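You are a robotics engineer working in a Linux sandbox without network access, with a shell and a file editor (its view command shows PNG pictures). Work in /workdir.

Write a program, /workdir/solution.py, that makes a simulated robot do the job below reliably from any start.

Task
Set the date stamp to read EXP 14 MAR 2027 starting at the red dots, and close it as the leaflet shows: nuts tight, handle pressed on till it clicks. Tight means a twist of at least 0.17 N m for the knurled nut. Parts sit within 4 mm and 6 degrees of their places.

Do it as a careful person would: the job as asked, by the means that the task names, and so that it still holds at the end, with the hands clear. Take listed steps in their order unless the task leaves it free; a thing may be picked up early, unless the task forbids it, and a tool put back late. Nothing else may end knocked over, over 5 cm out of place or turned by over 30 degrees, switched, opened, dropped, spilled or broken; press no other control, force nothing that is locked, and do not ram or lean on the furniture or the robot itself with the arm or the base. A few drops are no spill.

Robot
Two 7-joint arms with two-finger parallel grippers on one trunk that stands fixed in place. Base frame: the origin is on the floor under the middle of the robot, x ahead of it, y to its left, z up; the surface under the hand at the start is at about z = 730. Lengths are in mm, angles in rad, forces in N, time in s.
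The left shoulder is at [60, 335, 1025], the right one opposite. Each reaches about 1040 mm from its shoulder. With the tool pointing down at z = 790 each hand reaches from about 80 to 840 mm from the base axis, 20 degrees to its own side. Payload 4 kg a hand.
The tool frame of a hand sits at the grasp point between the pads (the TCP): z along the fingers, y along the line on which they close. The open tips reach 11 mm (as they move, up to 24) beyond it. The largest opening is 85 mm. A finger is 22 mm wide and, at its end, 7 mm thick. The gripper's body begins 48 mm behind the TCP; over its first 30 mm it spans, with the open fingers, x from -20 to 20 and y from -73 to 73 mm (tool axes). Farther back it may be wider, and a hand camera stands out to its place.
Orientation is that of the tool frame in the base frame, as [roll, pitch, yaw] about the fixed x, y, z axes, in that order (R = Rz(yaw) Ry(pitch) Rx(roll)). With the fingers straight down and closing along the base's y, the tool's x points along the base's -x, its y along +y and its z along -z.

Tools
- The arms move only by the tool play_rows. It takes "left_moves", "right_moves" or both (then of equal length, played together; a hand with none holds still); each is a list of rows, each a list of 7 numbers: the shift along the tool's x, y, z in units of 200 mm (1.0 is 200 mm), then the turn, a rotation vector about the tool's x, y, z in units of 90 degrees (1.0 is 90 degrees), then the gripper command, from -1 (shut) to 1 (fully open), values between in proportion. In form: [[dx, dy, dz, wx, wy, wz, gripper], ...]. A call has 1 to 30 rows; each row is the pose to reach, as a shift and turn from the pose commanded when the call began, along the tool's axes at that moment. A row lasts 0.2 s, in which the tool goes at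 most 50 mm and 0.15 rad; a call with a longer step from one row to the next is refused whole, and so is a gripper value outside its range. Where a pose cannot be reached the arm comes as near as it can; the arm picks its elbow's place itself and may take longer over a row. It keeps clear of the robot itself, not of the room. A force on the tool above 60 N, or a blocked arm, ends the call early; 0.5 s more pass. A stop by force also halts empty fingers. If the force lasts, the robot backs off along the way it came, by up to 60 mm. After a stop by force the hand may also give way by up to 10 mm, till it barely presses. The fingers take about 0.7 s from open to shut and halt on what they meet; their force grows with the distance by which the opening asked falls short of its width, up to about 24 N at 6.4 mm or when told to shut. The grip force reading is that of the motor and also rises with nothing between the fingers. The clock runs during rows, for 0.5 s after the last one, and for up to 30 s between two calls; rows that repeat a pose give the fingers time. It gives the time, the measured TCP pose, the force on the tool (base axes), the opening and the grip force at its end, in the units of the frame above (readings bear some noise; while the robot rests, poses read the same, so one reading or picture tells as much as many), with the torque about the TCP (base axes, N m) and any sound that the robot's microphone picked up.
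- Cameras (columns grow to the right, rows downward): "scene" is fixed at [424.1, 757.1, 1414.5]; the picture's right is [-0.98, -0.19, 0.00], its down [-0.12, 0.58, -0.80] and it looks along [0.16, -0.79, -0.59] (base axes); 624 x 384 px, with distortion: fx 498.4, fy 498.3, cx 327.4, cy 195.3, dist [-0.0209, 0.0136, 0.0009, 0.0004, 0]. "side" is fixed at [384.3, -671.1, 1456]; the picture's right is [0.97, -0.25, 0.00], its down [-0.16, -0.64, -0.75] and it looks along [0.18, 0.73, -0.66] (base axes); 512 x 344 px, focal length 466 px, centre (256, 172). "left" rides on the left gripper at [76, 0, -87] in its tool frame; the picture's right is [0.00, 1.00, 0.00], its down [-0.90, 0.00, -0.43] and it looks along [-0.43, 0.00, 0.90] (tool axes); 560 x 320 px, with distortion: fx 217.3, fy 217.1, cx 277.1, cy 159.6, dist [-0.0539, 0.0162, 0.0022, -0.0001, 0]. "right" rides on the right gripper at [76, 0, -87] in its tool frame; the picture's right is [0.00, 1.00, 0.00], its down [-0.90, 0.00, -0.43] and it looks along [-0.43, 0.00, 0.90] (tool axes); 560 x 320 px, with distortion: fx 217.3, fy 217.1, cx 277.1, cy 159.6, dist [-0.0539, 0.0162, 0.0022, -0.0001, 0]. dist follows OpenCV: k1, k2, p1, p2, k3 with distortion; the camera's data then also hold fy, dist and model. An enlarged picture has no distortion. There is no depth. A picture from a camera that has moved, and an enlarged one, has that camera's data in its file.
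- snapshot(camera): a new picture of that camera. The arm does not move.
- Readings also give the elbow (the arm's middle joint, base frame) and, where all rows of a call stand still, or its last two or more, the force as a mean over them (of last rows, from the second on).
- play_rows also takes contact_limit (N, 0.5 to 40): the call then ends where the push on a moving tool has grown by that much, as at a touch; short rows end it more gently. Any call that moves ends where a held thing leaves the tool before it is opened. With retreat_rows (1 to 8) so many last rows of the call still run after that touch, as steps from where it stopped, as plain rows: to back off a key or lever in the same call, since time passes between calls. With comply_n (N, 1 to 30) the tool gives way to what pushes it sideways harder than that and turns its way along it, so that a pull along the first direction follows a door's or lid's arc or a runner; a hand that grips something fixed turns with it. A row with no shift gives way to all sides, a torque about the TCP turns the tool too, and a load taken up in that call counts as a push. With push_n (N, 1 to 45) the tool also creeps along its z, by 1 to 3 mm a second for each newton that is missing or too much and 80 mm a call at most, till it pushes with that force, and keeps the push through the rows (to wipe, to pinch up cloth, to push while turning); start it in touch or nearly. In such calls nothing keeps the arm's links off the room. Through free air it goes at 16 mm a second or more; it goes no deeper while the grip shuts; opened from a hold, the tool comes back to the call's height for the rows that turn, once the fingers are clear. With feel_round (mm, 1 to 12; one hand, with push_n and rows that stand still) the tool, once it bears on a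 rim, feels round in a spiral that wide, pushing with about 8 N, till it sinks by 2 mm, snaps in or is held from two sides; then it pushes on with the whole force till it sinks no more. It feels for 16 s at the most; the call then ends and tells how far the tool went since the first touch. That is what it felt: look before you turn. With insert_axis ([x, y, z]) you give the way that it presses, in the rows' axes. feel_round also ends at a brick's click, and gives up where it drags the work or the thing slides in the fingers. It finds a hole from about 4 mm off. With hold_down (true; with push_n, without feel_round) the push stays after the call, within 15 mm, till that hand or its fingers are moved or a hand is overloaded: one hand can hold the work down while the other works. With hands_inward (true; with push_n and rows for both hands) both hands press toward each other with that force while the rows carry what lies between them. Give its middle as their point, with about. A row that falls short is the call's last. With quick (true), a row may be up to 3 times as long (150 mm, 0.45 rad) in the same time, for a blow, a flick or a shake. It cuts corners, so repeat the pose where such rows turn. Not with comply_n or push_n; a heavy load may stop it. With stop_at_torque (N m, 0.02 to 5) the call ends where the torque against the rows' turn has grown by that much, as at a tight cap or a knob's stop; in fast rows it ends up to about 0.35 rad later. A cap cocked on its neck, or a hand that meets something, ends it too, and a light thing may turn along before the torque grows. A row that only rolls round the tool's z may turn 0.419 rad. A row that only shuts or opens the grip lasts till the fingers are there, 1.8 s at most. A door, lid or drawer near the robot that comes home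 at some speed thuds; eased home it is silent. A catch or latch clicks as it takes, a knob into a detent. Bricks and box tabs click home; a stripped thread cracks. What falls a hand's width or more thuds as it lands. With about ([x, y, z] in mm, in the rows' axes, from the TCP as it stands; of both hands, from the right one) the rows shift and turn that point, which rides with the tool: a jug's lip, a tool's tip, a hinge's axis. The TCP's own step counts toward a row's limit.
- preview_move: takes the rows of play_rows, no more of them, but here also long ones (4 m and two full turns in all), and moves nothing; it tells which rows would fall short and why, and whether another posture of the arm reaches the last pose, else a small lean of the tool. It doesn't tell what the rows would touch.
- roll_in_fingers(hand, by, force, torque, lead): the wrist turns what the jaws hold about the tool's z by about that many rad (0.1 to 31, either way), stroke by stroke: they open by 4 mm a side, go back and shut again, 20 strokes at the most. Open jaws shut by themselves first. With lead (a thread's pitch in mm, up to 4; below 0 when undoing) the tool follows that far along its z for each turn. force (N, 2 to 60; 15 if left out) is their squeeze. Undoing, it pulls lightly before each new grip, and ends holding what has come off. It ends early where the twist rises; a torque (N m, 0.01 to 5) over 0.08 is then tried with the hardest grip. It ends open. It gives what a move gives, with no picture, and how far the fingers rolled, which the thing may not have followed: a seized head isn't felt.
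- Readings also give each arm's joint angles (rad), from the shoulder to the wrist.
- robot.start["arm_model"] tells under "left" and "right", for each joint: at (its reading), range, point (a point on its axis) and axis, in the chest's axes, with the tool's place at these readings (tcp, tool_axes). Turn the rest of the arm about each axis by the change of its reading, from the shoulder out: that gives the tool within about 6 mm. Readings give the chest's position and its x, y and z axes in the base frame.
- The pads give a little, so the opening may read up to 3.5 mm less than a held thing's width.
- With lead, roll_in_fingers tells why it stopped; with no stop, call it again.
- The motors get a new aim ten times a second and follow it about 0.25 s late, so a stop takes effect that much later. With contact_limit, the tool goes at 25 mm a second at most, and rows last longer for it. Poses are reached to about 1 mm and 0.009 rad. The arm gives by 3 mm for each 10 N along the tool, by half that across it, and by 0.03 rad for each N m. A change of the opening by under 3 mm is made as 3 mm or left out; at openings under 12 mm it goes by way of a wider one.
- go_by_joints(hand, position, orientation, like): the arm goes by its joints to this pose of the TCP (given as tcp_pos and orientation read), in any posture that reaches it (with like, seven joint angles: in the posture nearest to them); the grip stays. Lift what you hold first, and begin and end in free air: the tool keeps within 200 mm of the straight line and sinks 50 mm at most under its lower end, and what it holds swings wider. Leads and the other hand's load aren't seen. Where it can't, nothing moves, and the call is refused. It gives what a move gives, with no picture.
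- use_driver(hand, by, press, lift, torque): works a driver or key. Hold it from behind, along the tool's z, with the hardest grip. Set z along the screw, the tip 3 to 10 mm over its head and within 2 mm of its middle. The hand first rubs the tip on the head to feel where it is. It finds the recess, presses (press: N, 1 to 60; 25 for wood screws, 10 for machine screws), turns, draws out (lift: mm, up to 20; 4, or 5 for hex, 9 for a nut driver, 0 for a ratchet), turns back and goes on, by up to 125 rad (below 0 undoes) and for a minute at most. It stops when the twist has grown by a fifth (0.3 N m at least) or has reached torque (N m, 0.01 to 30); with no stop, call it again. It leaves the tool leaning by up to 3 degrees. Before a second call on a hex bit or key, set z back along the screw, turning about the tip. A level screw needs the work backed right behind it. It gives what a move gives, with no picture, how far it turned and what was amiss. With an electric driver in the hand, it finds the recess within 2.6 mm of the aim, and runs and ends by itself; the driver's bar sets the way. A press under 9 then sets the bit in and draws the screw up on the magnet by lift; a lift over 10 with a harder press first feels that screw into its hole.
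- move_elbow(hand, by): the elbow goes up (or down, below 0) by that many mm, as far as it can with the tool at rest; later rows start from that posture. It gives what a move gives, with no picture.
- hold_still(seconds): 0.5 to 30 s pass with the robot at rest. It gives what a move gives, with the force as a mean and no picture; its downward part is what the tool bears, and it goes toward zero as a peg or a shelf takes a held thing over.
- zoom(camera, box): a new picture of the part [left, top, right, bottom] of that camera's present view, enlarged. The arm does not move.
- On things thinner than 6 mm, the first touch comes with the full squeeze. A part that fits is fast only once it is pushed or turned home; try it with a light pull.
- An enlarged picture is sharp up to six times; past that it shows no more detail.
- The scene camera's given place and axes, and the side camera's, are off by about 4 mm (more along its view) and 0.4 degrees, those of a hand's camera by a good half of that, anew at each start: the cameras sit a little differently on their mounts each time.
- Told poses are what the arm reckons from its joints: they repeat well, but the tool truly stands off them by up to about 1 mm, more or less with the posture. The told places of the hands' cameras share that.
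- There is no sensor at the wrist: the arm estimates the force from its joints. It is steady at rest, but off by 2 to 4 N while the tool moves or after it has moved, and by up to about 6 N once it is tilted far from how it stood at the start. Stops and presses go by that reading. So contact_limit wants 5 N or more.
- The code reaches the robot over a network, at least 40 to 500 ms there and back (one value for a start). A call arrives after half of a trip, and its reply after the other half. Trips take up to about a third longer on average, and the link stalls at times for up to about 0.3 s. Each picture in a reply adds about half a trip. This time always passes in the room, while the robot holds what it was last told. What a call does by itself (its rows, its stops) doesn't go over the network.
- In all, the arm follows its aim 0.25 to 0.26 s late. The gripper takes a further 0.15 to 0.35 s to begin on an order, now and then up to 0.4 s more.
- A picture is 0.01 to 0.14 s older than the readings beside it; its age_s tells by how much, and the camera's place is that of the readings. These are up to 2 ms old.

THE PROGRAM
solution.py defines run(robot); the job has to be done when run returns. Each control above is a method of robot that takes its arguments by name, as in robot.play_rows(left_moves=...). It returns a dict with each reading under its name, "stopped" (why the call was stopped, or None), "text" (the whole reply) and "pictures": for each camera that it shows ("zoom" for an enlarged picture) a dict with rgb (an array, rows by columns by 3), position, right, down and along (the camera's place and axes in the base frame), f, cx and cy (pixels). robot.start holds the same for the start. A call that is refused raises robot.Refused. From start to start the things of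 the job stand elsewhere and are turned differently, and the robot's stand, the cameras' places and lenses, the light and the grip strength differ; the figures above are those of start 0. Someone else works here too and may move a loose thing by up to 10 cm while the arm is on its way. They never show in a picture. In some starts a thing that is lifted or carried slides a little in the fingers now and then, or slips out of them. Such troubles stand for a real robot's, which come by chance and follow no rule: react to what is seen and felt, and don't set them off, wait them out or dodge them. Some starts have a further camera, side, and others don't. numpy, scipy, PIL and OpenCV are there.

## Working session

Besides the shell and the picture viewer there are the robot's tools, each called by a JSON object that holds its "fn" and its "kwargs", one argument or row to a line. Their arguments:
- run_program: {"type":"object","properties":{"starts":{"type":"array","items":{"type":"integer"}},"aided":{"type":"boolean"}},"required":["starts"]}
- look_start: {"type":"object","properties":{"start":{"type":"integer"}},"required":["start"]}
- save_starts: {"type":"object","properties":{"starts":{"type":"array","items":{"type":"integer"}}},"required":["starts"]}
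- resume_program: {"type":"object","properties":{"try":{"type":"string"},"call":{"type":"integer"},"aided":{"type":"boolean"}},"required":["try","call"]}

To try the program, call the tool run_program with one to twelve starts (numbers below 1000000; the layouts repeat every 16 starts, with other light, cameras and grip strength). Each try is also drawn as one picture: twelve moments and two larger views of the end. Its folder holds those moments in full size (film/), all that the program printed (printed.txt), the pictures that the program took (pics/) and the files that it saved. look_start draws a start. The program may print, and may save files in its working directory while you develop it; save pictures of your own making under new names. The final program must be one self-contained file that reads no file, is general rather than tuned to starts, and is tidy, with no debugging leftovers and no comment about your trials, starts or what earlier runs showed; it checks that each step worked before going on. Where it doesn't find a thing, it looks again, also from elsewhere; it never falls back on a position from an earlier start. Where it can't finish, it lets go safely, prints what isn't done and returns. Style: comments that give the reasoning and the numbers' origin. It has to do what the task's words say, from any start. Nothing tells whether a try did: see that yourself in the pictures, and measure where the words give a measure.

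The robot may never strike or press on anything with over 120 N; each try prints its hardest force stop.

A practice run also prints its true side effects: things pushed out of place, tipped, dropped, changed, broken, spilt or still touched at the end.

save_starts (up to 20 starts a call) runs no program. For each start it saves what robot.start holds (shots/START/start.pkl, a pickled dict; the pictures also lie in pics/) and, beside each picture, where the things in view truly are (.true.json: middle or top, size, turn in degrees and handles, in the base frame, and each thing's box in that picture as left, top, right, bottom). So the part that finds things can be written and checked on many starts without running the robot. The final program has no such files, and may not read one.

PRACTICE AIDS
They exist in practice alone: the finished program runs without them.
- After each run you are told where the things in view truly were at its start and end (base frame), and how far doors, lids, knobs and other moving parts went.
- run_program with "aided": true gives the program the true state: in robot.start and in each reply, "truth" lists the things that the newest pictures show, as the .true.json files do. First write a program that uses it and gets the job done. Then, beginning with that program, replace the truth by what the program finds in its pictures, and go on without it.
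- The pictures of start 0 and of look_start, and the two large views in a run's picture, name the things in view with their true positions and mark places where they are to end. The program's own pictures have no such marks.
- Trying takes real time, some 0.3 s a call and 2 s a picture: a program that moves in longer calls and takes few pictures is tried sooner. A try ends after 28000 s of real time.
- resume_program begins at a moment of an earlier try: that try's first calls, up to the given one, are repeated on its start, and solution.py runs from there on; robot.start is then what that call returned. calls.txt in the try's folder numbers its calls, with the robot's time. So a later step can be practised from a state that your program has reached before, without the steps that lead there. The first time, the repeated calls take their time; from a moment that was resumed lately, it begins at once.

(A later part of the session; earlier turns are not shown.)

```bash
cd /workdir; cat src/00_* src/10_* src/20_*
```

```text
"""Sets the date stamp to EXP 14 MAR 2027 and closes it as its leaflet shows."""
from functools import cached_property, lru_cache
from itertools import product

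import cv2
import numpy as np
from scipy.optimize import least_squares
from scipy.spatial.transform import Rotation

X, Y, Z = np.eye(3)
rad = np.radians


class Trouble(Exception):
    """A step did not work; the message says which."""


class Blocked(Trouble):
    """There is no clear way to where the hand should go."""


# ---------------------------------------------------------------- poses (4 x 4 matrices, mm)

def turn(axis, angle):
    """The pose turned by angle about a unit axis through the origin."""
    x, y, z = axis
    k = np.array([[0, -z, y], [z, 0, -x], [-y, x, 0]])
    return pose(np.eye(3) + np.sin(angle) * k + (1 - np.cos(angle)) * k @ k)


def pose(axes=None, origin=(0, 0, 0)):
    t = np.eye(4)
    if axes is not None:
        t[:3, :3] = axes
    t[:3, 3] = origin
    return t


def shift(x=0, y=0, z=0):
    return pose(None, (x, y, z))


def nudge(six):
    """The pose of a shift and a rotation vector."""
    return pose(cv2.Rodrigues(np.array(six[3:], float))[0], six[:3])


def six(t):
    return np.r_[t[:3, 3], Rotation.from_matrix(t[:3, :3]).as_rotvec()]


def inv(t):
    return pose(t[:3, :3].T, -t[:3, :3].T @ t[:3, 3])


def carry(t, points):
    return np.asarray(points, float) @ t[:3, :3].T + t[:3, 3]


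def at(t):
    return t[:3, 3]


def heading(t):
    return np.arctan2(t[1, 0], t[0, 0])


def lean(t):
    """Angle between a pose's z and the vertical."""
    return np.arccos(np.clip(t[2, 2], -1, 1))


def raised(t, by):
    return shift(z=by) @ t


def level(t, z=None):
    """The upright pose nearest to t, at height z if given."""
    return shift(t[0, 3], t[1, 3], t[2, 3] if z is None else z) @ turn(Z, heading(t))


def gap(a, b):
    return np.linalg.norm(at(a) - at(b))


def wrap(angle):
    return (angle + np.pi) % (2 * np.pi) - np.pi


def unit(v):
    return v / np.linalg.norm(v, axis=-1, keepdims=True)


def aimed(yaw, tilt):
    """Tool axes from degrees. Yaw 0, tilt 0: fingers down, closing along y, camera towards -x.
    Tilt turns about the closing line; above 0 it lifts the camera over the fingertips."""
    return turn(Z, rad(yaw)) @ turn(Y, np.pi + rad(tilt))


def shell(low, high, step):
    """Points on the faces of a box, at most step apart."""
    ticks = [np.linspace(a, b, int(np.ceil((b - a) / step)) + 1) for a, b in zip(low, high)]
    points = np.stack(np.meshgrid(*ticks), -1).reshape(-1, 3)
    return points[(np.isclose(points, low) | np.isclose(points, high)).any(1)]


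class Box:
    """An obstacle: the corners low and high in the axes of a pose, grown by a margin."""

    def __init__(self, t, low, high, margin=0.0):
        self.pose = t @ shift(*np.add(low, high) / 2)
        self.half = np.subtract(high, low) / 2 + margin

    def distance(self, points):
        out = np.abs((points - at(self.pose)) @ self.pose[:3, :3]) - self.half
        return np.linalg.norm(np.maximum(out, 0), axis=-1) + np.minimum(out.max(-1), 0)


def clearance(some_balls, boxes):
    """Least distance between balls (rows of x, y, z, radius) and boxes."""
    return min((box.distance(some_balls[:, :3]) - some_balls[:, 3]).min() for box in boxes)


def balls(points, radius):
    return np.c_[points, np.full(len(points), float(radius))]


def moved(t, some_balls):
    return np.c_[carry(t, some_balls[:, :3]), some_balls[:, 3]]




# ---------------------------------------------------------------- shapes
# Edges are rows of place and direction. A skin is rows of place, outward normal times area, and colour.

MAT, WOOD, BRASS, RED, DARK, GREY, GLASS = range(7)


def straight(a, b, count):
    a, b = np.array(a, float), np.array(b, float)
    return np.c_[a + np.outer(np.arange(count) + 0.5, b - a) / count, np.tile(unit(b - a), (count, 1))]


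def circle(middle, radius, count):
    angle = np.arange(count) * 2 * np.pi / count
    out = np.c_[np.cos(angle), np.sin(angle), 0 * angle]
    return np.c_[middle + radius * out, np.cross(Z, out)]


def rectangle(x, y, z, step):
    corners = np.array([(-x, -y, z), (x, -y, z), (x, y, z), (-x, y, z)])
    return np.vstack([straight(a + unit(b - a), b - unit(b - a), int(np.linalg.norm(b - a) / step))
                      for a, b in zip(corners, np.roll(corners, -1, 0))])


def cells(low, high, step):
    """The middles of the cells that a box, a face or a line is cut into."""
    counts = np.maximum(1, np.rint(np.subtract(high, low) / step)).astype(int)
    ticks = [a + (b - a) * (np.arange(n) + 0.5) / n for a, b, n in zip(low, high, counts)]
    return np.stack(np.meshgrid(*ticks), -1).reshape(-1, 3)


def face(low, high, normal, colour, step=2.0):
    points, size = cells(low, high, step), np.subtract(high, low)
    return np.c_[points, np.tile([*normal * size[size > 0].prod() / len(points), colour], (len(points), 1))]


def box_skin(x, y, bottom, top, colour, lid=None, base=None, step=2.0):
    ends = [(z, way, shade) for z, way, shade in ((top, Z, lid), (bottom, -Z, base)) if shade is not None]
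    return np.vstack([*(face((s * x, -y, bottom), (s * x, y, top), s * X, colour, step) for s in (-1, 1)),
                      *(face((-x, s * y, bottom), (x, s * y, top), s * Y, colour, step) for s in (-1, 1)),
                      *(face((-x, -y, z), (x, y, z), way, shade, step) for z, way, shade in ends)])


def round_skin(outline, colour, step=2.0):
    """The skin of a turned part, from its (radius, height) outline, bottom to top."""
    rings = []
    for (r0, z0), (r1, z1) in zip(outline, outline[1:]):
        middles = straight((r0, 0, z0), (r1, 0, z1), max(1, round(np.hypot(r1 - r0, z1 - z0) / step)))
        for radius, _, z in middles[:, :3]:
            out = circle(0, 1, max(4, round(2 * np.pi * radius / step)))[:, :3]
            normal = (out * (z1 - z0) - Z * (r1 - r0)) * 2 * np.pi * radius / (len(out) * len(middles))
            rings.append(np.c_[radius * out + z * Z, normal, np.full(len(out), colour)])
    return np.vstack(rings)


# ---------------------------------------------------------------- the stamp's parts
# All sizes are measured in calibrated pictures. The frame's axes: origin in the middle of its top,
# x from the red dots to the far end, y towards the leaflet (up, as the text reads), z up.

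BOARD, TABLE = -18.0, -30.0           # heights of the green board and of the table
BOARD_SIZE = ((-305, -200), (305, 350))
LEAFLET_FOOT = 146.0
SEARCHED = ((-375, -250), (375, 300))  # loose things lie on the board or just beside it
SLOT_END = 77.8
TYPE_TOP = 16.5                       # of seated blocks and the wedge; the plate lies on it
STUDS, STUD_TOP = (-94.0, 94.0), 41.5
FRAME_EDGES = np.vstack([
    rectangle(106.45, 19.12, 0, 4), rectangle(78.2, 12.14, 0, 4),
    *(straight((-76, y, -12), (76, y, -12), 24) for y in (-8.56, 8.56)),       # the ledges in the slot
    *(circle((-94.1, y, 0), 5.95, 20) for y in (-12, 12)),                     # the red dots
    *(circle((x, 0, STUD_TOP), 1.96, 12) for x in STUDS)])
FRAME_SKIN = np.vstack([
    *(face((-98, y - 4, 0), (-90, y + 4, 0), 8 * Z, RED) for y in (-12, 12)),    # the small dots count eightfold
    *(face((-78, y - 3, 0), (106, y + 3, 0), Z, GREY, 4) for y in (-15.5, 15.5)),
    face((79, -12, 0), (106, 12, 0), Z, GREY, 4),
    *(face((-70, y - 3, BOARD), (70, y + 3, BOARD), Z, MAT, 6) for y in (-40, 40))])


class Kind:
    """A kind of loose part. Its axes have their origin in its middle, z up as it is fitted.
    solids: the corners of boxes round it. tilts: the ways it can lie. spins: the turns about z that
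    leave it the same. sides: where the pads can take it, as the turn about z, the width between the
    pads and the corners of the face or line that they touch. slant: how many degrees the tool may lean
    when it fits the part."""

    def __init__(self, name, solids, skin, tilts, sides, spins=(0,), slant=20, edges=None, label=None):
        self.name, self.solids, self.skin, self.sides, self.slant = name, solids, skin, sides, slant
        self.edges, self.label, self.half = edges, label, np.abs(skin[:, :3]).max(0)
        self.spins = np.array([turn(Z, rad(angle)) for angle in spins])
        self.rests = [self.resting(turn(axis, rad(angle))) for axis, angle in tilts]
        self.balls = balls(np.vstack([shell(*solid, 8) for solid in solids]), 1)
        if label is not None:
            rows, columns = np.indices(label.shape).reshape(2, -1)
            self.label_points = np.c_[columns + 0.5 - self.half[0], self.half[1] - 0.5 - rows, 0 * rows + self.half[2]]

    def resting(self, t):
        """The pose t, raised so that the part just touches the height 0."""
        return raised(t, -carry(t, self.skin[:, :3])[:, 2].min())


def block(name, width, tilts, label=None):
    """A wooden block on a red rubber foot."""
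    x = width / 2
    skin = np.vstack([box_skin(x, 11, -11.5, 16.5, WOOD, lid=GREY), box_skin(x - 1, 7.5, -16.5, -11.5, RED, base=RED)])
    return Kind(name, [((-x, -11, -16.5), (x, 11, 16.5))], skin, tilts, label=label,
                sides=[(0, 22, (-x, 0, -11.5), (x, 0, 16.5)), (90, width, (-11, 0, -11.5), (11, 0, 16.5))])


UPRIGHT, ON_A_SIDE, ON_ITS_HEAD = [(Y, 0)], [(Y, 90), (X, 90)], [(Y, 180)]
ANY_TURN = range(0, 360, 15)
BLOCKS = {name: block(name, label.shape[1], UPRIGHT, label) for name, label in LABELS.items()}
# a block whose label does not face up is known by its width alone till it is stood up
TIPPED = [block("tipped block", width, ON_A_SIDE + ON_ITS_HEAD) for width in (14, 28)]
WEDGE = Kind("wedge", [((-7, -11, -14), (7, 11, 14))],
             np.vstack([box_skin(7, 11, -8, 14, BRASS, lid=BRASS), box_skin(5, 11, -14, -8, BRASS, base=BRASS)]),
             UPRIGHT + ON_A_SIDE, [(0, 22, (-7, 0, -14), (7, 0, 14)), (90, 14, (-11, 0, -8), (11, 0, 14))],
             spins=(0, 180), edges=rectangle(7, 11, 14, 1))
NUT = Kind("nut", [((-12, -12, -6.5), (12, 12, 6.5))], round_skin([(4, -6.5), (12, -6.5), (12, 6.5), (4, 6.5)], DARK),
           UPRIGHT + [(Y, 90)], [(0, 24, (0, 0, -6.5), (0, 0, 6.5))], spins=ANY_TURN, slant=0,
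           edges=np.vstack([circle((0, 0, 6.5), 11.6, 48), circle((0, 0, 6.5), 3.7, 32)]))
HANDLE = Kind("handle", [((-12, -12, -34.5), (12, 12, 4)), ((-18, -18, 4), (18, 18, 34.5))],
              round_skin([(5, -34.5), (12, -34.5), (12, -16.5), (10.8, -16.5), (9, -7.5), (10.8, 1.5), (17, 11.5),
                          (18, 21.5), (14, 30), (6.5, 34), (0, 34.5)], RED, 2.5),
              UPRIGHT + [(Y, 84)], [(0, 36, (0, 0, 14), (0, 0, 26))], spins=ANY_TURN)
PIN_TOP = 23.0                        # in the plate's axes
# the plate is too thin to pinch off the board, so it is taken by its pin
PLATE = Kind("plate", [((-107, -14, -3), (107, 14, 3)), ((-4, -4, 3), (4, 4, PIN_TOP))],
             box_skin(107, 14, -3, 3, GLASS, lid=GLASS, base=GLASS, step=3), UPRIGHT,
             [(90, 8, (0, 0, 3), (0, 0, PIN_TOP))], spins=(0, 180), slant=30)


class Thing:
    """A part where it was last seen, and how well it matched the pictures."""

    def __init__(self, kind, t, match=1.0):
        self.kind, self.pose, self.match = kind, t, match

    def boxes(self, margin=0.0):
        return [Box(self.pose, *solid, margin) for solid in self.kind.solids]


def stamp_frame(frame, margin=0.0):
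    """The frame, its studs and the two ends of its cradle."""
    return [Box(frame, (-107, -19.5, BOARD), (107, 19.5, 0), margin),
            *(Box(frame, (x - 3, -3, 0), (x + 3, 3, STUD_TOP), margin) for x in STUDS),
            *(Box(frame, (x - 17, -32, BOARD), (x + 17, 32, -8), margin) for x in (-101, 101))]


def leaflet(frame, margin=0.0):
    """Its stand is on the board behind the frame; it leans back by 30 degrees."""
    return Box(frame @ shift(0, LEAFLET_FOOT, BOARD) @ turn(X, rad(-30)), (-212, 0, 0), (212, 40, 308), margin)


def on_board(frame, points):
    place = carry(inv(frame), points)[..., :2]
    return ((BOARD_SIZE[0] < place) & (place < BOARD_SIZE[1])).all(-1)


def floor(frame, point):
    """The height of what a thing at this point stands on."""
    return frame[2, 3] + (BOARD if on_board(frame, point) else TABLE)
```

```bash
cd /workdir; cat src/30_* src/40_*
```

```text
# ---------------------------------------------------------------- the arms

OPEN = 85.0
START_HEIGHT = 730.0             # of the table, by the task
WRIST = 309.4                    # TCP to the point where the wrist's axes meet (from the arm model)
UPPER_ARM, FOREARM = 420.8, 314.4
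REACH = 731.0                    # shoulder to wrist; 4 mm short of the straight arm
LIFT = 50.0                      # takes a part from the board to over the tops of all the others
CAMERA = np.array([75.6, 0, -86.2])   # in the tool frame
CAMERA_TILT = rad(25.5)          # its line of sight leans this much towards the fingers
MOUNT_ERROR = np.array([2, 2, 4, 0.005, 0.005, 0.005])   # how far its told pose is off, by the task


def fingertip(opening):
    """How far the tips reach beyond the TCP: they ride on 57 mm links, 11 mm when open."""
    return min(24.5, np.sqrt(57.2 ** 2 - (opening / 2 - 4.9) ** 2) - 32)


def finger_boxes(opening):
    """Pad, its backing, knuckle and links of the finger on the +y side, as measured in pictures of them."""
    tip, inner = fingertip(opening), opening / 2
    return [((-11, inner, tip - 38), (11, inner + 7.5, tip)),
            ((-7, inner + 7.5, tip - 38), (7, inner + 14.5, tip - 6)),
            ((-15, inner + 2, tip - 55), (15, inner + 30, tip - 40)),
            ((-18, 20, -90), (18, max(62, inner + 30), tip - 65))]


@lru_cache(maxsize=None)
def hand_balls(opening):
    """The hand's outline in the tool frame. The radii are safety margins: small at the pads, which
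    have to come close to things."""
    finger = np.vstack([balls(shell(*box, step), radius) for box, step, radius
                        in zip(finger_boxes(opening), (7.5, 8, 15, 22), (1, 1, 4, 7))])
    return np.vstack([
        finger, finger * (1, -1, 1, 1),
        balls(shell((-18, -24, -80), (18, 24, -50), 18), 4),           # palm
        balls(shell((-55, -19, -120), (-35, 19, -83), 20), 7),         # box opposite the camera
        balls(shell((68, -21, -115), (99, 21, -84), 21), 7),           # camera
        balls(shell((40, -45, -162), (78, 45, -143), 30), 10),         # housing on the wrist
        balls([(0, 0, z) for z in (-115, -145, -180, -215)], 47),
        balls([(0, 0, z) for z in (-260, -WRIST)], 68)])


class Arm:
    """One arm: its kinematics, its last readings and the plain moves."""

    def __init__(self, link, name):
        self.link, self.name = link, name
        self.side = 1 if name == "left" else -1
        start = link.robot.start
        model = start["arm_model"][name]
        chest = pose(np.array(start["chest axes"]).T, start["chest position"])
        self.zero, self.limits = np.array(model["at"]), np.array(model["range"])
        self.points = carry(chest, model["point"])
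        self.axes = unit(np.array(model["axis"]) @ chest[:3, :3].T)
        self.tool = chest @ pose(Rotation.from_matrix(np.array(model["tool_axes"]).T).as_matrix(), model["tcp"])
        self.shoulder = np.r_[self.points[0, 0], self.points[1, 1:]]
        self.order = self.now        # the pose last commanded, from which rows count
        self.opening = OPEN          # the opening last commanded
        self.mount = np.eye(4)       # the camera's true pose in its told pose
        self.held = None             # the Thing in the fingers, its pose in the tool frame

    def read(self, what):
        return np.array(self.link.last[f"{self.name}_{what}"], float)

    @property
    def now(self):
        return pose(Rotation.from_euler("xyz", self.read("orientation")).as_matrix(), self.read("tcp_pos"))

    @property
    def width(self):
        return float(self.read("width"))

    def forward(self, joints):
        """The tool's pose and each joint's point and axis at these joint angles."""
        t, points, axes = np.eye(4), [], []
        for point, axis, angle in zip(self.points, self.axes, joints - self.zero):
            points.append(carry(t, point))
            axes.append(t[:3, :3] @ axis)
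            step = turn(axis, angle)
            step[:3, 3] = point - step[:3, :3] @ point
            t = t @ step
        return t @ self.tool, np.array(points), np.array(axes)

    def stretch(self, t):
        return np.linalg.norm(carry(t, (0, 0, -WRIST)) - self.shoulder)

    def posture(self, t, reach=REACH):
        """Joint angles that reach t with the elbow up and room left in every joint, or None."""
        stretch = self.stretch(t)
        if not 300 < stretch < reach:
            return None
        way = carry(t, (0, 0, -WRIST)) - self.shoulder
        bend = np.arccos(min(0.995, (stretch ** 2 - UPPER_ARM ** 2 - FOREARM ** 2) / (2 * UPPER_ARM * FOREARM)))
        lift = (np.arctan2(np.hypot(*way[:2]), way[2])
                - np.arctan2(FOREARM * np.sin(bend), UPPER_ARM + FOREARM * np.cos(bend)))
        free = [0, 1, 3, 4, 5, 6]
        for swivel in (-0.3, 0.35, -0.95):     # swinging the elbow shifts the last joint's dead zone
            q = np.array([-self.side * np.arctan2(way[1], way[0]), lift, swivel, bend, 0, np.pi - lift - bend, 0])
            tool, _, axes = self.forward(q)
            left = inv(tool) @ t
            q[6] = np.arctan2(left[1, 0] - left[0, 1], left[0, 0] + left[1, 1]) * np.sign(axes[6] @ tool[:3, 2])
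            for _ in range(25):
                tool, points, axes = self.forward(q)
                # 300 mm per rad weighs turns like shifts
                miss = np.r_[at(t) - at(tool), 300 * cv2.Rodrigues(t[:3, :3] @ tool[:3, :3].T)[0].ravel()]
                if np.linalg.norm(miss) < 0.5:
                    q = wrap(q)
                    room = np.minimum(q - self.limits[:, 0], self.limits[:, 1] - q)
                    # a nearly straight wrist (sixth joint) would swing round in small moves
                    if (room > (0.1, 0.1, 0.1, 0.02, 0.5, 0.1, 0.2)).all() and q[5] > 0.3:
                        return q
                    break
                slope = np.vstack([np.cross(axes, at(tool) - points).T, 300 * axes.T])[:, free]
                step = np.linalg.solve(slope.T @ slope + 25 * np.eye(6), slope.T @ miss)
                q[free] += step * min(1, 0.5 / np.abs(step).max())
        return None

    def outline(self, joints, opening):
        """Balls round hand, load and forearm at these joint angles."""
        tool, points, _ = self.forward(joints)
        load = [moved(self.held.pose, self.held.kind.balls)] if self.held else []
        hand = moved(tool, np.vstack([hand_balls(round(opening)), *load]))
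        return np.vstack([hand, balls(np.linspace(points[3], points[5], 6), 60)])

    def play(self, poses, **options):
        """Play one row for each of these poses (base frame); returns the reply."""
        rows = [six(inv(self.order) @ t) / (200, 200, 200, np.pi / 2, np.pi / 2, np.pi / 2) for t in poses]
        rows = [[*map(float, row), 2 * self.opening / OPEN - 1] for row in rows]
        reply = self.link.call("play_rows", **{self.name + "_moves": rows}, **options)
        # after a stop, a push or a row that fell short the arm is not where the rows said
        lost = reply["stopped"] or "push_n" in options or gap(self.now, poses[-1]) > 12
        self.order = self.now if lost else poses[-1]
        return reply

    def line(self, goal, step=20.0, rest=0, **options):
        """Go straight to goal by step mm a row, then stay for rest rows."""
        way = six(inv(self.order) @ goal)
        count = int(np.clip(np.ceil(max(np.linalg.norm(way[:3]) / step, np.linalg.norm(way[3:]) / 0.1)), 1, 30 - rest))
        return self.play([self.order @ nudge(way * (k + 1) / count) for k in range(count)] + [goal] * rest, **options)

    def slide(self, way, step=20.0, **options):
        return self.line(shift(*way) @ self.order, step, **options)

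    def set_fingers(self, opening):
        """Open or shut; a row that does nothing else lasts till the fingers are there."""
        if opening != self.opening:
            self.opening = opening
            self.play([self.order] * 2)
        return self.width

    def swing(self, goal, joints):
        reply = self.link.call("go_by_joints", hand=self.name, position=at(goal).tolist(), like=joints.tolist(),
                               orientation=Rotation.from_matrix(goal[:3, :3]).as_euler("xyz").tolist())
        self.order = self.now if reply["stopped"] else goal
        return reply

    def camera(self, tool=None):
        """The camera's pose (picture's right, its down, line of sight) with the tool at this pose."""
        tool = self.now if tool is None else tool
        return tool @ shift(*CAMERA) @ turn(Y, -CAMERA_TILT) @ turn(Z, np.pi / 2) @ self.mount

    def picture(self, point, span):
        """An enlarged picture round a point, at least span mm high there if the lens allows."""
        lens = self.link.robot.start["pictures"][self.name]
        height, width = lens["rgb"].shape[:2]
        x, y, depth = carry(inv(self.camera()), point)
        half = np.array([width, height]) / 2 / np.clip(height * depth / (lens["f"] * span), 1, 6)
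        centre = np.clip((lens["cx"] + lens["f"] * x / depth, lens["cy"] + lens["f"] * y / depth),
                         half, (width, height) - half)
        box = np.rint(np.r_[centre - half, centre + half]).astype(int).tolist()
        data = self.link.robot.zoom(camera=self.name, box=box)["pictures"]["zoom"]
        self.link.keep(self, data)  #DBG
        return Picture(data, self)


class Link:
    """The robot and its latest readings."""

    def __init__(self, robot):
        self.robot, self.last = robot, robot.start
        self.calls, self.pics, self.logf = 0, 0, open("log.txt", "w", buffering=1)  #DBG

    def call(self, control, **arguments):
        self.last = getattr(self.robot, control)(**arguments)
        self.note(control, arguments)  #DBG
        return self.last
#DBG<

    def note(self, control, a):
        self.calls += 1
        r = self.last
        h = a.get("hand") or ("left" if "left_moves" in a else "right")
        o = {k: v for k, v in a.items() if k not in ("left_moves", "right_moves", "hand", "position", "like", "orientation")}
        extra = [l for l in r["text"].split("\n") if not l.startswith(("left_", "right_", "chest", "clock", "left joints", "right joints"))]
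        self.log(f"  [{self.calls}] {r['clock']} {control} {h} {o or ''} p{r[h + '_tcp_pos']} F{r[h + '_contact_force']} T{r[h + '_torque']} w{r[h + '_width']} g{r[h + '_grip_force']}", r["stopped"] or "", *extra)

    def log(self, *a):
        print(*a, file=self.logf)

    def keep(self, arm, data):
        import pickle
        self.calls += 1
        self.pics += 1
        d = dict(data)
        d["rgb"] = cv2.imencode(".png", data["rgb"])[1]
        pickle.dump(dict(data=d, hand=arm.name, tool=arm.now, mount=arm.mount, opening=float(arm.read("width")), truth=self.last.get("truth")), open(f"p{self.calls:04d}.pkl", "wb"))
        self.log(f"  [{self.calls}] picture {arm.name} f{data['f']}")
#DBG>




# ---------------------------------------------------------------- pictures

def ramp(value, low, high):
    """-1 at low, 1 at high, straight in between."""
    return np.clip(2 * (value - low) / (high - low) - 1, -1, 1)


class Picture:
    """An enlarged (so undistorted) picture from a hand's camera."""

    def __init__(self, data, arm):
        self.arm, self.tool, self.opening = arm, arm.now, arm.width
        self.told = pose(Rotation.from_matrix(np.array([data["right"], data["down"], data["along"]]).T).as_matrix(),
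                         data["position"])
        self.f, self.centre = data["f"], np.array([data["cx"], data["cy"]])
        self.rgb = cv2.GaussianBlur(data["rgb"].astype(np.float32), (0, 0), 0.9)
        self.size = np.array(self.rgb.shape[1::-1])

    @property
    def camera(self):
        return self.told @ self.arm.mount

    def pixels(self, points):
        seen = carry(inv(self.camera), points)
        return self.centre + self.f * seen[..., :2] / np.maximum(seen[..., 2:], 1)

    def point(self, pixels, z):
        """Where the rays through these pixels meet the height z."""
        rays = np.insert((pixels - self.centre) / self.f, 2, 1, axis=-1) @ self.camera[:3, :3].T
        return at(self.camera) + rays * (z - self.camera[2, 3]) / np.minimum(rays[..., 2:], -1e-3)

    def scale(self, point):
        """Pixels per mm at a point."""
        return self.f / carry(inv(self.camera), point)[..., 2]

    def inside(self, points, margin=3):
        pixels = self.pixels(points)
        return ((pixels > margin) & (pixels < self.size - margin)).all(-1)

    def shows(self, points, margin=3):
        """Which points lie in the picture and above the fingers, which rise from its lower edge."""
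        x, _, z = np.moveaxis(carry(inv(self.tool), points) - CAMERA, -1, 0)
        return self.inside(points, margin) & (-x < 0.53 * z)      # the tips' corners stand at 0.58

    @staticmethod
    def sample(image, pixels):
        flat = pixels.reshape(-1, pixels.shape[-2], 2).astype(np.float32)
        values = cv2.remap(image, flat[..., 0], flat[..., 1], cv2.INTER_LINEAR, borderMode=cv2.BORDER_CONSTANT)
        return values.reshape(pixels.shape[:-1] + image.shape[2:])

    @cached_property
    def tones(self):
        """Redness, blueness and brightness as logarithms against the green mat, which takes out the
        camera's colour cast and exposure. The mat is the greenest large area."""
        r, g, b = np.moveaxis(np.log(self.rgb + 4), -1, 0)
        tones = np.dstack([r - g, b - g, g])
        lit = tones[::4, ::4][g[::4, ::4] > np.log(30)]
        other = lit[:, :2].max(1)
        mat = np.median(lit[other <= np.percentile(other, 8)], 0)
        for _ in range(4):
            mat = np.median(lit[np.abs(lit - mat)[:, :2].sum(1) < 0.12], 0)
        return tones - mat

    def hidden(self, points, boxes):
        """Which points have one of these boxes in the 45 mm between them and the camera."""
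        sight = points[:, None] + unit(at(self.camera) - points)[:, None] * np.arange(3, 46, 3)[:, None]
        return np.any([(box.distance(sight) < 1).any(1) for box in boxes] + [np.zeros(len(points), bool)], 0)

    def match(self, edges, t, reach, hiders):
        """For the edge points in view (rows of place and direction), the strongest colour step across
        each, within reach mm. Returns the points, the pixels found and the way across in mm per pixel."""
        points = carry(t, edges[:, :3])
        keep = self.inside(points, 6) & ~self.hidden(points, hiders)
        keep[keep] = self.free[tuple(self.pixels(points[keep]).astype(int).T[::-1])]
        if not keep.any():
            return np.zeros((0, 3)), np.zeros((0, 2)), np.zeros((0, 2))
        edges, scale, pixels = edges[keep], self.scale(points[keep]), self.pixels(points[keep])
        along = unit(self.pixels(carry(t, edges[:, :3] + 0.1 * edges[:, 3:])) - pixels)
        across = along[:, ::-1] * (1, -1)
        far = np.ceil(max(2, reach * scale.mean())) + 1
        steps = np.arange(-far, far + 0.1, 0.5)
        lines = pixels[:, None] + steps[:, None] * across[:, None]
        colours = sum(self.sample(self.rgb, lines + k * along[:, None]) for k in (-1.5, 0, 1.5))
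        rise = np.linalg.norm(colours[:, 2:] - colours[:, :-2], axis=2)
        peak = np.clip(rise.argmax(1), 1, len(steps) - 4)
        before, top, after = (rise[np.arange(len(peak)), peak + k] for k in (-1, 0, 1))
        between = np.clip((before - after) / np.minimum(2 * (before - 2 * top + after), -1e-6), -1, 1)
        return edges[:, :3], pixels + (steps[peak + 1] + between / 2)[:, None] * across, across / scale[:, None]

    @cached_property
    def votes(self):
        """For each colour, how well each pixel fits it, from -1 to 1. The ramps lie between the clusters
        of (redness, blueness): mat (0, 0), greys (0.26, 0.1), wood (0.41, -0.3), brass (0.47, -0.8),
        red (1.4, -0.05) and the mat through the plate (0.03, 0.055)."""
        red, blue, light = np.moveaxis(self.tones, -1, 0)
        least = np.minimum.reduce
        grey = least([ramp(red, 0.08, 0.2), ramp(red, 0.5, 0.38), ramp(blue, -0.12, 0)])
        white = ramp(self.rgb.min(2), 170, 200)           # so bright that the camera cuts off its colour
        glare = least([ramp(light, 0.45, 0.65), ramp(blue, 0, -0.2)])
        glass = ramp(cv2.GaussianBlur(blue, (0, 0), 1), 0.005, 0.05)
        return self.free * np.array([
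            least([ramp(red, 0.2, 0.08), -white]),
            least([ramp(blue, -0.05, -0.2), ramp(blue, -0.7, -0.5), ramp(red, 0.15, 0.3), ramp(red, 0.8, 0.6)]),
            least([np.maximum(ramp(blue, -0.35, -0.6), glare), ramp(red, 0.85, 0.65)]),
            least([ramp(red, 0.5, 0.85), ramp(blue + 0.2 * red, -0.06, 0.04)]),       # not orange
            least([grey, ramp(light, 0.05, -0.2)]),
            np.maximum(grey, white), glass], np.float32)

    def outline(self, boxes, margin=0.0):
        """The pixels that these boxes cover."""
        mask = np.zeros(self.size[::-1], np.uint8)
        for box in boxes:
            corners = carry(box.pose, shell(-box.half - margin, box.half + margin, 40))
            corners = corners[carry(inv(self.camera), corners)[:, 2] > 10]       # those in front of the lens
            if len(corners) > 2:
                cv2.fillConvexPoly(mask, cv2.convexHull(np.rint(self.pixels(corners)).astype(np.int32)), 1)
        return mask > 0

    @cached_property
    def free(self):
        """The pixels that the hand's own fingers leave free."""
        return ~self.outline([Box(self.tool @ side, *box, margin) for side in (np.eye(4), turn(Z, np.pi))
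                              for box, margin in zip(finger_boxes(self.opening), (0.5, 1.5, 4, 4))])

    def overlap(self, skin, poses, votes):
        """For each pose of a skin, the sum of the votes over the pixels it covers, and their number."""
        local = inv(self.camera) @ poses
        turned = local[:, :3, :3].transpose(0, 2, 1)
        points = skin[:, :3] @ turned + local[:, None, :3, 3]
        area = np.maximum(0, -((skin[:, 3:6] @ turned) * points).sum(-1)) * self.f ** 2 / points[..., 2] ** 3
        pixels = self.centre + self.f * points[..., :2] / points[..., 2:]
        area *= ((pixels > 0) & (pixels < self.size - 1)).all(-1)
        pixels[..., 1] += skin[:, 6] * self.size[1]        # the colours' maps are read as one tall picture
        return (area * self.sample(votes.reshape(-1, self.size[0]), pixels)).sum(1), area.sum(1)

    def brightness(self, point):
        """The picture in grey, as soft at this point as the label sheets are (0.5 mm)."""
        return cv2.GaussianBlur(self.rgb.mean(2), (0, 0), np.sqrt(max(0.1, (0.5 * self.scale(point)) ** 2 - 1.5)))
```

```bash
cd /workdir; cat src/45_* src/50_*
```

```text
# ---------------------------------------------------------------- fitting models to pictures
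# Each fit starts from a guess and varies it by a shift and a rotation vector about the guess's origin.
# spread gives the six likely sizes of that change (0 holds one fixed), along the given axes.

def varied(guess, axes, changes):
    """The guess under one change of six numbers, or under each of many."""
    changes = np.asarray(changes, float)
    result = np.broadcast_to(guess, changes.shape[:-1] + (4, 4)).copy()
    result[..., :3, :3] = Rotation.from_rotvec(changes[..., 3:] @ axes.T).as_matrix() @ guess[:3, :3]
    result[..., :3, 3] += changes[..., :3] @ axes.T
    return result


def fit_edges(pictures, edges, guess, spread, reaches, axes=np.eye(3), hiders=(), calibrate=None):
    """Lay a model's edges on the pictures' colour edges, looking ever less far (reaches, mm) for them.
    If calibrate is an arm, the mount of its camera is fitted too.
    Returns the pose and the share of the edges in view that lie within 0.5 mm."""
    spread = np.r_[spread, MOUNT_ERROR if calibrate else []]
    mount = six(calibrate.mount) / MOUNT_ERROR if calibrate else []
    x = np.r_[np.zeros(6), mount]

    def misses(x):
        if calibrate:
            calibrate.mount = nudge((x * spread)[6:])
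        t = varied(guess, axes, (x * spread)[:6])
        return np.concatenate([((picture.pixels(carry(t, points)) - found) * across).sum(1)
                               for picture, points, found, across in matches])

    for reach in reaches:
        now = varied(guess, axes, (x * spread)[:6])
        matches = [(picture, *picture.match(edges, now, reach, hiders)) for picture in pictures]
        if sum(len(match[1]) for match in matches) < 12:
            return guess, 0.0
        # Stray matches are levelled off. Neighbouring points share their error, so each counts as 2 mm off.
        soft = max(0.16, reach / 4)
        x = least_squares(lambda x: np.r_[np.arctan(misses(x) / soft) * soft / 2, x], x, max_nfev=15).x
    return varied(guess, axes, (x * spread)[:6]), np.mean(np.abs(misses(x)) < 0.5)


def standard(values):
    values = values - values.mean(-1, keepdims=True)
    return values / np.maximum(np.linalg.norm(values, axis=-1, keepdims=True), 1e-3)


def fit_label(pictures, kind, guess, spread, axes=np.eye(3)):
    """Lay a block's label on the pictures. Returns the block's pose and the mean correlation."""
    spread, label = np.array(spread, float), standard(kind.label.ravel())
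    images = [picture.brightness(at(guess)) for picture in pictures]

    def misses(x):
        points = carry(varied(guess, axes, x * spread), kind.label_points)
        return np.concatenate([standard(picture.sample(image, picture.pixels(points))) - label
                               for picture, image in zip(pictures, images)])

    x = np.zeros(6)
    for step in (0.25, 0.15, 0.1, 0.05, 0.05, 0.03, 0.03, 0.02):     # Gauss-Newton with ever finer differences
        slope = np.array([misses(x + step * e) - misses(x - step * e) for e in np.eye(6)[spread > 0]]) / (2 * step)
        free = x[spread > 0]
        x[spread > 0] -= np.linalg.solve(slope @ slope.T + 1e-3 * np.eye(len(free)), slope @ misses(x) + 1e-3 * free)
    return varied(guess, axes, x * spread), 1 - (misses(x) ** 2).sum() / (2 * len(pictures))


def climb(score, guess, spread, axes, rounds, count=96):
    """The pose that scores most. Each round tries many poses and narrows down on the best twelve."""
    random = np.random.default_rng(0)
    middle, scatter = np.zeros(6), np.diag(spread)
    for _ in range(rounds):
        tries = middle + random.standard_normal((count, len(scatter))) @ scatter
        best = tries[np.argsort(score(varied(guess, axes, tries)))[-12:]]
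        middle, scatter = best.mean(0), np.vstack([(best - middle) / np.sqrt(12) * 0.85, 0.3 * scatter])
    return varied(guess, axes, middle)


def fit_skin(views, skin, guess, spread, axes=np.eye(3), rounds=10):
    """Move a skin to where it gathers the most votes; views are pairs of a picture and its votes.
    Returns the pose, its votes and their mean."""
    t = climb(lambda poses: sum(picture.overlap(skin, poses, votes)[0] for picture, votes in views),
              guess, spread, axes, rounds)
    total, area = sum(np.ravel(picture.overlap(skin, t[None], votes)) for picture, votes in views)
    return t, total, total / max(area, 1)


def refit(pictures, kind, guess, spread, axes=np.eye(3)):
    """A part's exact pose near a guess, as a Thing, or None if the pictures do not show it there."""
    spread = np.array(spread, float)
    if kind.label is not None:
        t, match = fit_label(pictures, kind, guess, spread / 2, axes)
        if match < 0.85:      # too far off for that: search more widely first
            picture, label = pictures[0], standard(kind.label.ravel())
            image = picture.brightness(at(guess))
            t = climb(lambda poses: standard(picture.sample(image, picture.pixels(
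                kind.label_points @ poses[:, :3, :3].transpose(0, 2, 1) + poses[:, None, :3, 3]))) @ label,
                guess, 1.5 * spread, axes, 6, 800)
            t, match = fit_label(pictures, kind, t, spread / 2, axes)
        return Thing(kind, t, match) if match > 0.8 else None
    t, _, match = fit_skin([(picture, picture.votes) for picture in pictures], kind.skin, guess, spread, axes, 14)
    if kind.edges is not None and lean(guess) < 0.6:
        # mirror-like brass and the dark nut show their tops' edges better than their colours
        t, share = max((fit_edges(pictures, kind.edges, start, spread, (2.5, 1.5, 1, 0.7), axes) for start in (t, guess)),
                       key=lambda fit: fit[1])
        return Thing(kind, t, share) if share > 0.6 else None
    return Thing(kind, t, match) if match > 0.25 else None


# ---------------------------------------------------------------- finding things

FLAT = (1, 1, 0, 0, 0, 1)             # a standing thing shifts sideways and turns about the vertical


def patches(picture, mask, z, least, most):
    """The middles at height z of the connected patches of a mask that are least to most mm^2 large."""
    count, _, stats, middles = cv2.connectedComponentsWithStats(mask.astype(np.uint8))
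    points = picture.point(middles[1:count], z)
    areas = stats[1:count, cv2.CC_STAT_AREA] / picture.scale(points) ** 2
    order = np.argsort(-areas)
    return points[order][(least < areas[order]) & (areas[order] < most)]


def find_frame(picture, z):
    """The frame's pose, tried in every direction from each red spot, or None."""
    poses = np.array([shift(*spot) @ turn(Z, rad(angle)) @ shift(94, side)
                      for spot in patches(picture, picture.votes[RED] > 0, z, 20, 260)
                      for angle in range(0, 360, 4) for side in (-12, 12)])
    if len(poses):
        votes, _ = picture.overlap(FRAME_SKIN, poses, picture.votes)
        t, _, match = fit_skin([(picture, picture.votes)], FRAME_SKIN, poses[votes.argmax()], (4, 4, 0, 0, 0, 0.04))
        if match > 0.45:
            return t
    return None


@lru_cache(maxsize=None)
def label_bank():
    """Every label at every turn of 5 degrees on 37 x 37 mm: (name, turn), pattern and the cells it covers."""
    keys, patterns, masks = [], [], []
    for name, label in LABELS.items():
        for angle in range(0, 360, 5):
            middle = (np.array(label.shape[::-1]) - 1) / 2
            warp = cv2.getRotationMatrix2D(tuple(middle), angle, 1)
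            warp[:, 2] += 18 - middle
            mask = cv2.warpAffine(np.ones_like(label), warp, (37, 37)).ravel() > 0.7
            pattern = cv2.warpAffine(label, warp, (37, 37), borderMode=cv2.BORDER_REPLICATE).ravel()
            pattern = (pattern - pattern[mask].mean()) * mask
            keys.append((name, rad(angle)))
            patterns.append(unit(pattern))
            masks.append(mask)
    return keys, np.array(patterns, np.float32), np.array(masks, np.float32)


def label_guesses(picture, frame):
    """Where labels may face up: for each place, the three best guesses of kind and pose."""
    top = frame @ shift(z=BOARD + 33)
    corners = carry(inv(top), picture.point(picture.size * np.array([(0, 0), (0, 1), (1, 0), (1, 1)]), top[2, 3]))
    low, high = np.maximum(corners.min(0)[:2], SEARCHED[0]), np.minimum(corners.max(0)[:2], SEARCHED[1])
    if (high - low).min() < 30:
        return
    # the picture as from straight above, 1 mm to a cell
    x, y = np.meshgrid(np.arange(low[0] - 18, high[0] + 18), np.arange(high[1] + 18, low[1] - 18, -1))
    points = carry(top, np.dstack([x, y, 0 * x]))
    image = picture.sample(picture.brightness(points[len(x) // 2, x.shape[1] // 2]), picture.pixels(points))
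    # only where thin dark strokes lie on something bright is it worth comparing
    paper = cv2.morphologyEx(image, cv2.MORPH_CLOSE, np.ones((6, 6)))
    ink = cv2.blur(paper - image, (11, 11)) / (cv2.blur(paper, (11, 11)) + 10)
    grey = cv2.blur(picture.sample(picture.votes[GREY], picture.pixels(points)), (9, 9))
    printed = picture.sample(picture.outline([leaflet(frame)]).astype(np.float32), picture.pixels(points)) > 0
    rows, columns = np.nonzero(((ink > 0.12) & (grey > 0.5) & picture.shows(points) & ~printed)[18:-18, 18:-18])
    if not len(rows):
        return
    keys, patterns, masks = label_bank()
    windows = np.lib.stride_tricks.sliding_window_view(image, (37, 37))[rows, columns].reshape(len(rows), -1)
    strength = np.sqrt(np.maximum(windows ** 2 @ masks.T - (windows @ masks.T) ** 2 / masks.sum(1), 1e3))
    scores, places = windows @ patterns.T / strength, points[rows + 18, columns + 18]
    while scores.max() > 0.55:
        near = np.linalg.norm(places - places[scores.max(1).argmax()], axis=1)
        guesses = []
        for _ in range(3):
            row, k = np.unravel_index(np.where(near[:, None] < 9, scores, 0).argmax(), scores.shape)
            name, angle = keys[k]
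            guesses.append((BLOCKS[name], shift(*places[row] - 16.5 * Z) @ turn(Z, heading(frame) + angle)))
            scores[np.ix_(near < 9, [key[0] == name and np.cos(key[1] - angle) > 0.8 for key in keys])] = 0
        scores[near < 11] = 0
        yield guesses


def showing(pictures, kind, t):
    """Whether the pictures together show the whole of a part."""
    return np.any([picture.shows(carry(t, kind.balls[:, :3])) for picture in pictures], 0).all()


def find_blocks(pictures, frame):
    """The blocks whose labels face up."""
    found = []
    for picture in pictures:
        for guesses in label_guesses(picture, frame):
            t = guesses[0][1]
            if any(gap(t, thing.pose) < 11 for thing in found) or not showing([picture], *guesses[0]):
                continue
            # a block beside the board stands lower, so farther along the line of sight
            lower = picture.point(picture.pixels(at(t) + 16.5 * Z), frame[2, 3] + TABLE + 33) - 16.5 * Z
            drop = shift(*lower - at(t)) if floor(frame, lower) < frame[2, 3] + BOARD else np.eye(4)
            fits = [(kind, *fit_label([picture], kind, drop @ guess, (1, 1, 2, 0, 0, 0.07))) for kind, guess in guesses]
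            kind, t, match = max(fits, key=lambda fit: fit[2])
            if match > 0.85 and not any(gap(t, thing.pose) < 11 for thing in found):
                found.append(Thing(kind, t, match))
    return found


def find_things(pictures, frame, known):
    """All loose things that these pictures show, but for those known to be there."""
    found = [thing for thing in find_blocks(pictures, frame) if all(gap(thing.pose, old.pose) > 8 for old in known)]
    views = []
    for picture in pictures:
        ground = picture.point(np.indices(picture.size).T, frame[2, 3] + BOARD)
        place = carry(inv(frame), ground)[..., :2]
        searched = ((SEARCHED[0] < place) & (place < SEARCHED[1])).all(-1) & picture.shows(ground, 0)
        views.append((picture, picture.votes * (searched & ~picture.outline(stamp_frame(frame) + [leaflet(frame)], 1.5))))
        views[-1][1][GLASS] *= on_board(frame, ground)        # the grey table is bluer than the mat, too

    def explain(thing):
        """A thing's pixels have no say about any other."""
        for picture, votes in views:
            votes[:, picture.outline(thing.boxes(), 1.5)] = 0

    for thing in found + known:
        explain(thing)
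    for colour, kinds, least, most in ((RED, [HANDLE], 500, 3000), (BRASS, [WEDGE], 100, 1200), (DARK, [NUT], 170, 1100),
                                       (WOOD, TIPPED, 130, 1800), (GLASS, [PLATE], 1500, 9000)):
        for picture, votes in views:
            mask = cv2.morphologyEx((votes[colour] > 0).astype(np.uint8), cv2.MORPH_OPEN, np.ones((3, 3)))
            for point in patches(picture, mask, frame[2, 3] + BOARD + kinds[0].half.min(), least, most):
                if all(gap(shift(*point), thing.pose) > 12 for thing in found):
                    thing = fit_part(views, frame, kinds, point)
                    if thing:
                        found.append(thing)
                        explain(thing)
    return found


def fit_part(views, frame, kinds, point):
    """The part of one of these kinds, lying in whichever way, that best explains the patch at a point."""
    views = [view for view in views if view[0].shows(point + kinds[0].half[0] * np.array([X, -X, Y, -Y])).any()]
    if not views:
        return None
    fits = []
    for kind in kinds:
        size = kind.half.max()
        for rest in kind.rests:
            poses = np.array([shift(*point[:2], floor(frame, point)) @ turn(Z, rad(angle)) @ rest
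                              for angle in range(0, 360, 10)])
            votes = sum(picture.overlap(kind.skin, poses, votes)[0] for picture, votes in views)
            guess, spread = poses[votes.argmax()], (size / 3, min(size / 3, 8), 0, 0, 0, min(0.15, 8 / size))
            fits.append((kind, *fit_skin(views, kind.skin, guess, spread, level(guess @ inv(rest))[:3, :3], 7)))
    # shadows and reflections blur the outline, so a nut or wedge counts as tipped only if that fits clearly better
    kind, t, _, _ = max(fits, key=lambda fit: fit[2] * (1.4 if fit[0].edges is not None and lean(fit[1]) < 0.1 else 1))
    if not showing([picture for picture, _ in views], kind, t):
        return None
    t, _, match = fit_skin(views, kind.skin, t, (1.5, 1.5, 0, 0, 0, 1.5 / kind.half.max()))
    return Thing(kind, t, match) if match > 0.2 else None
```

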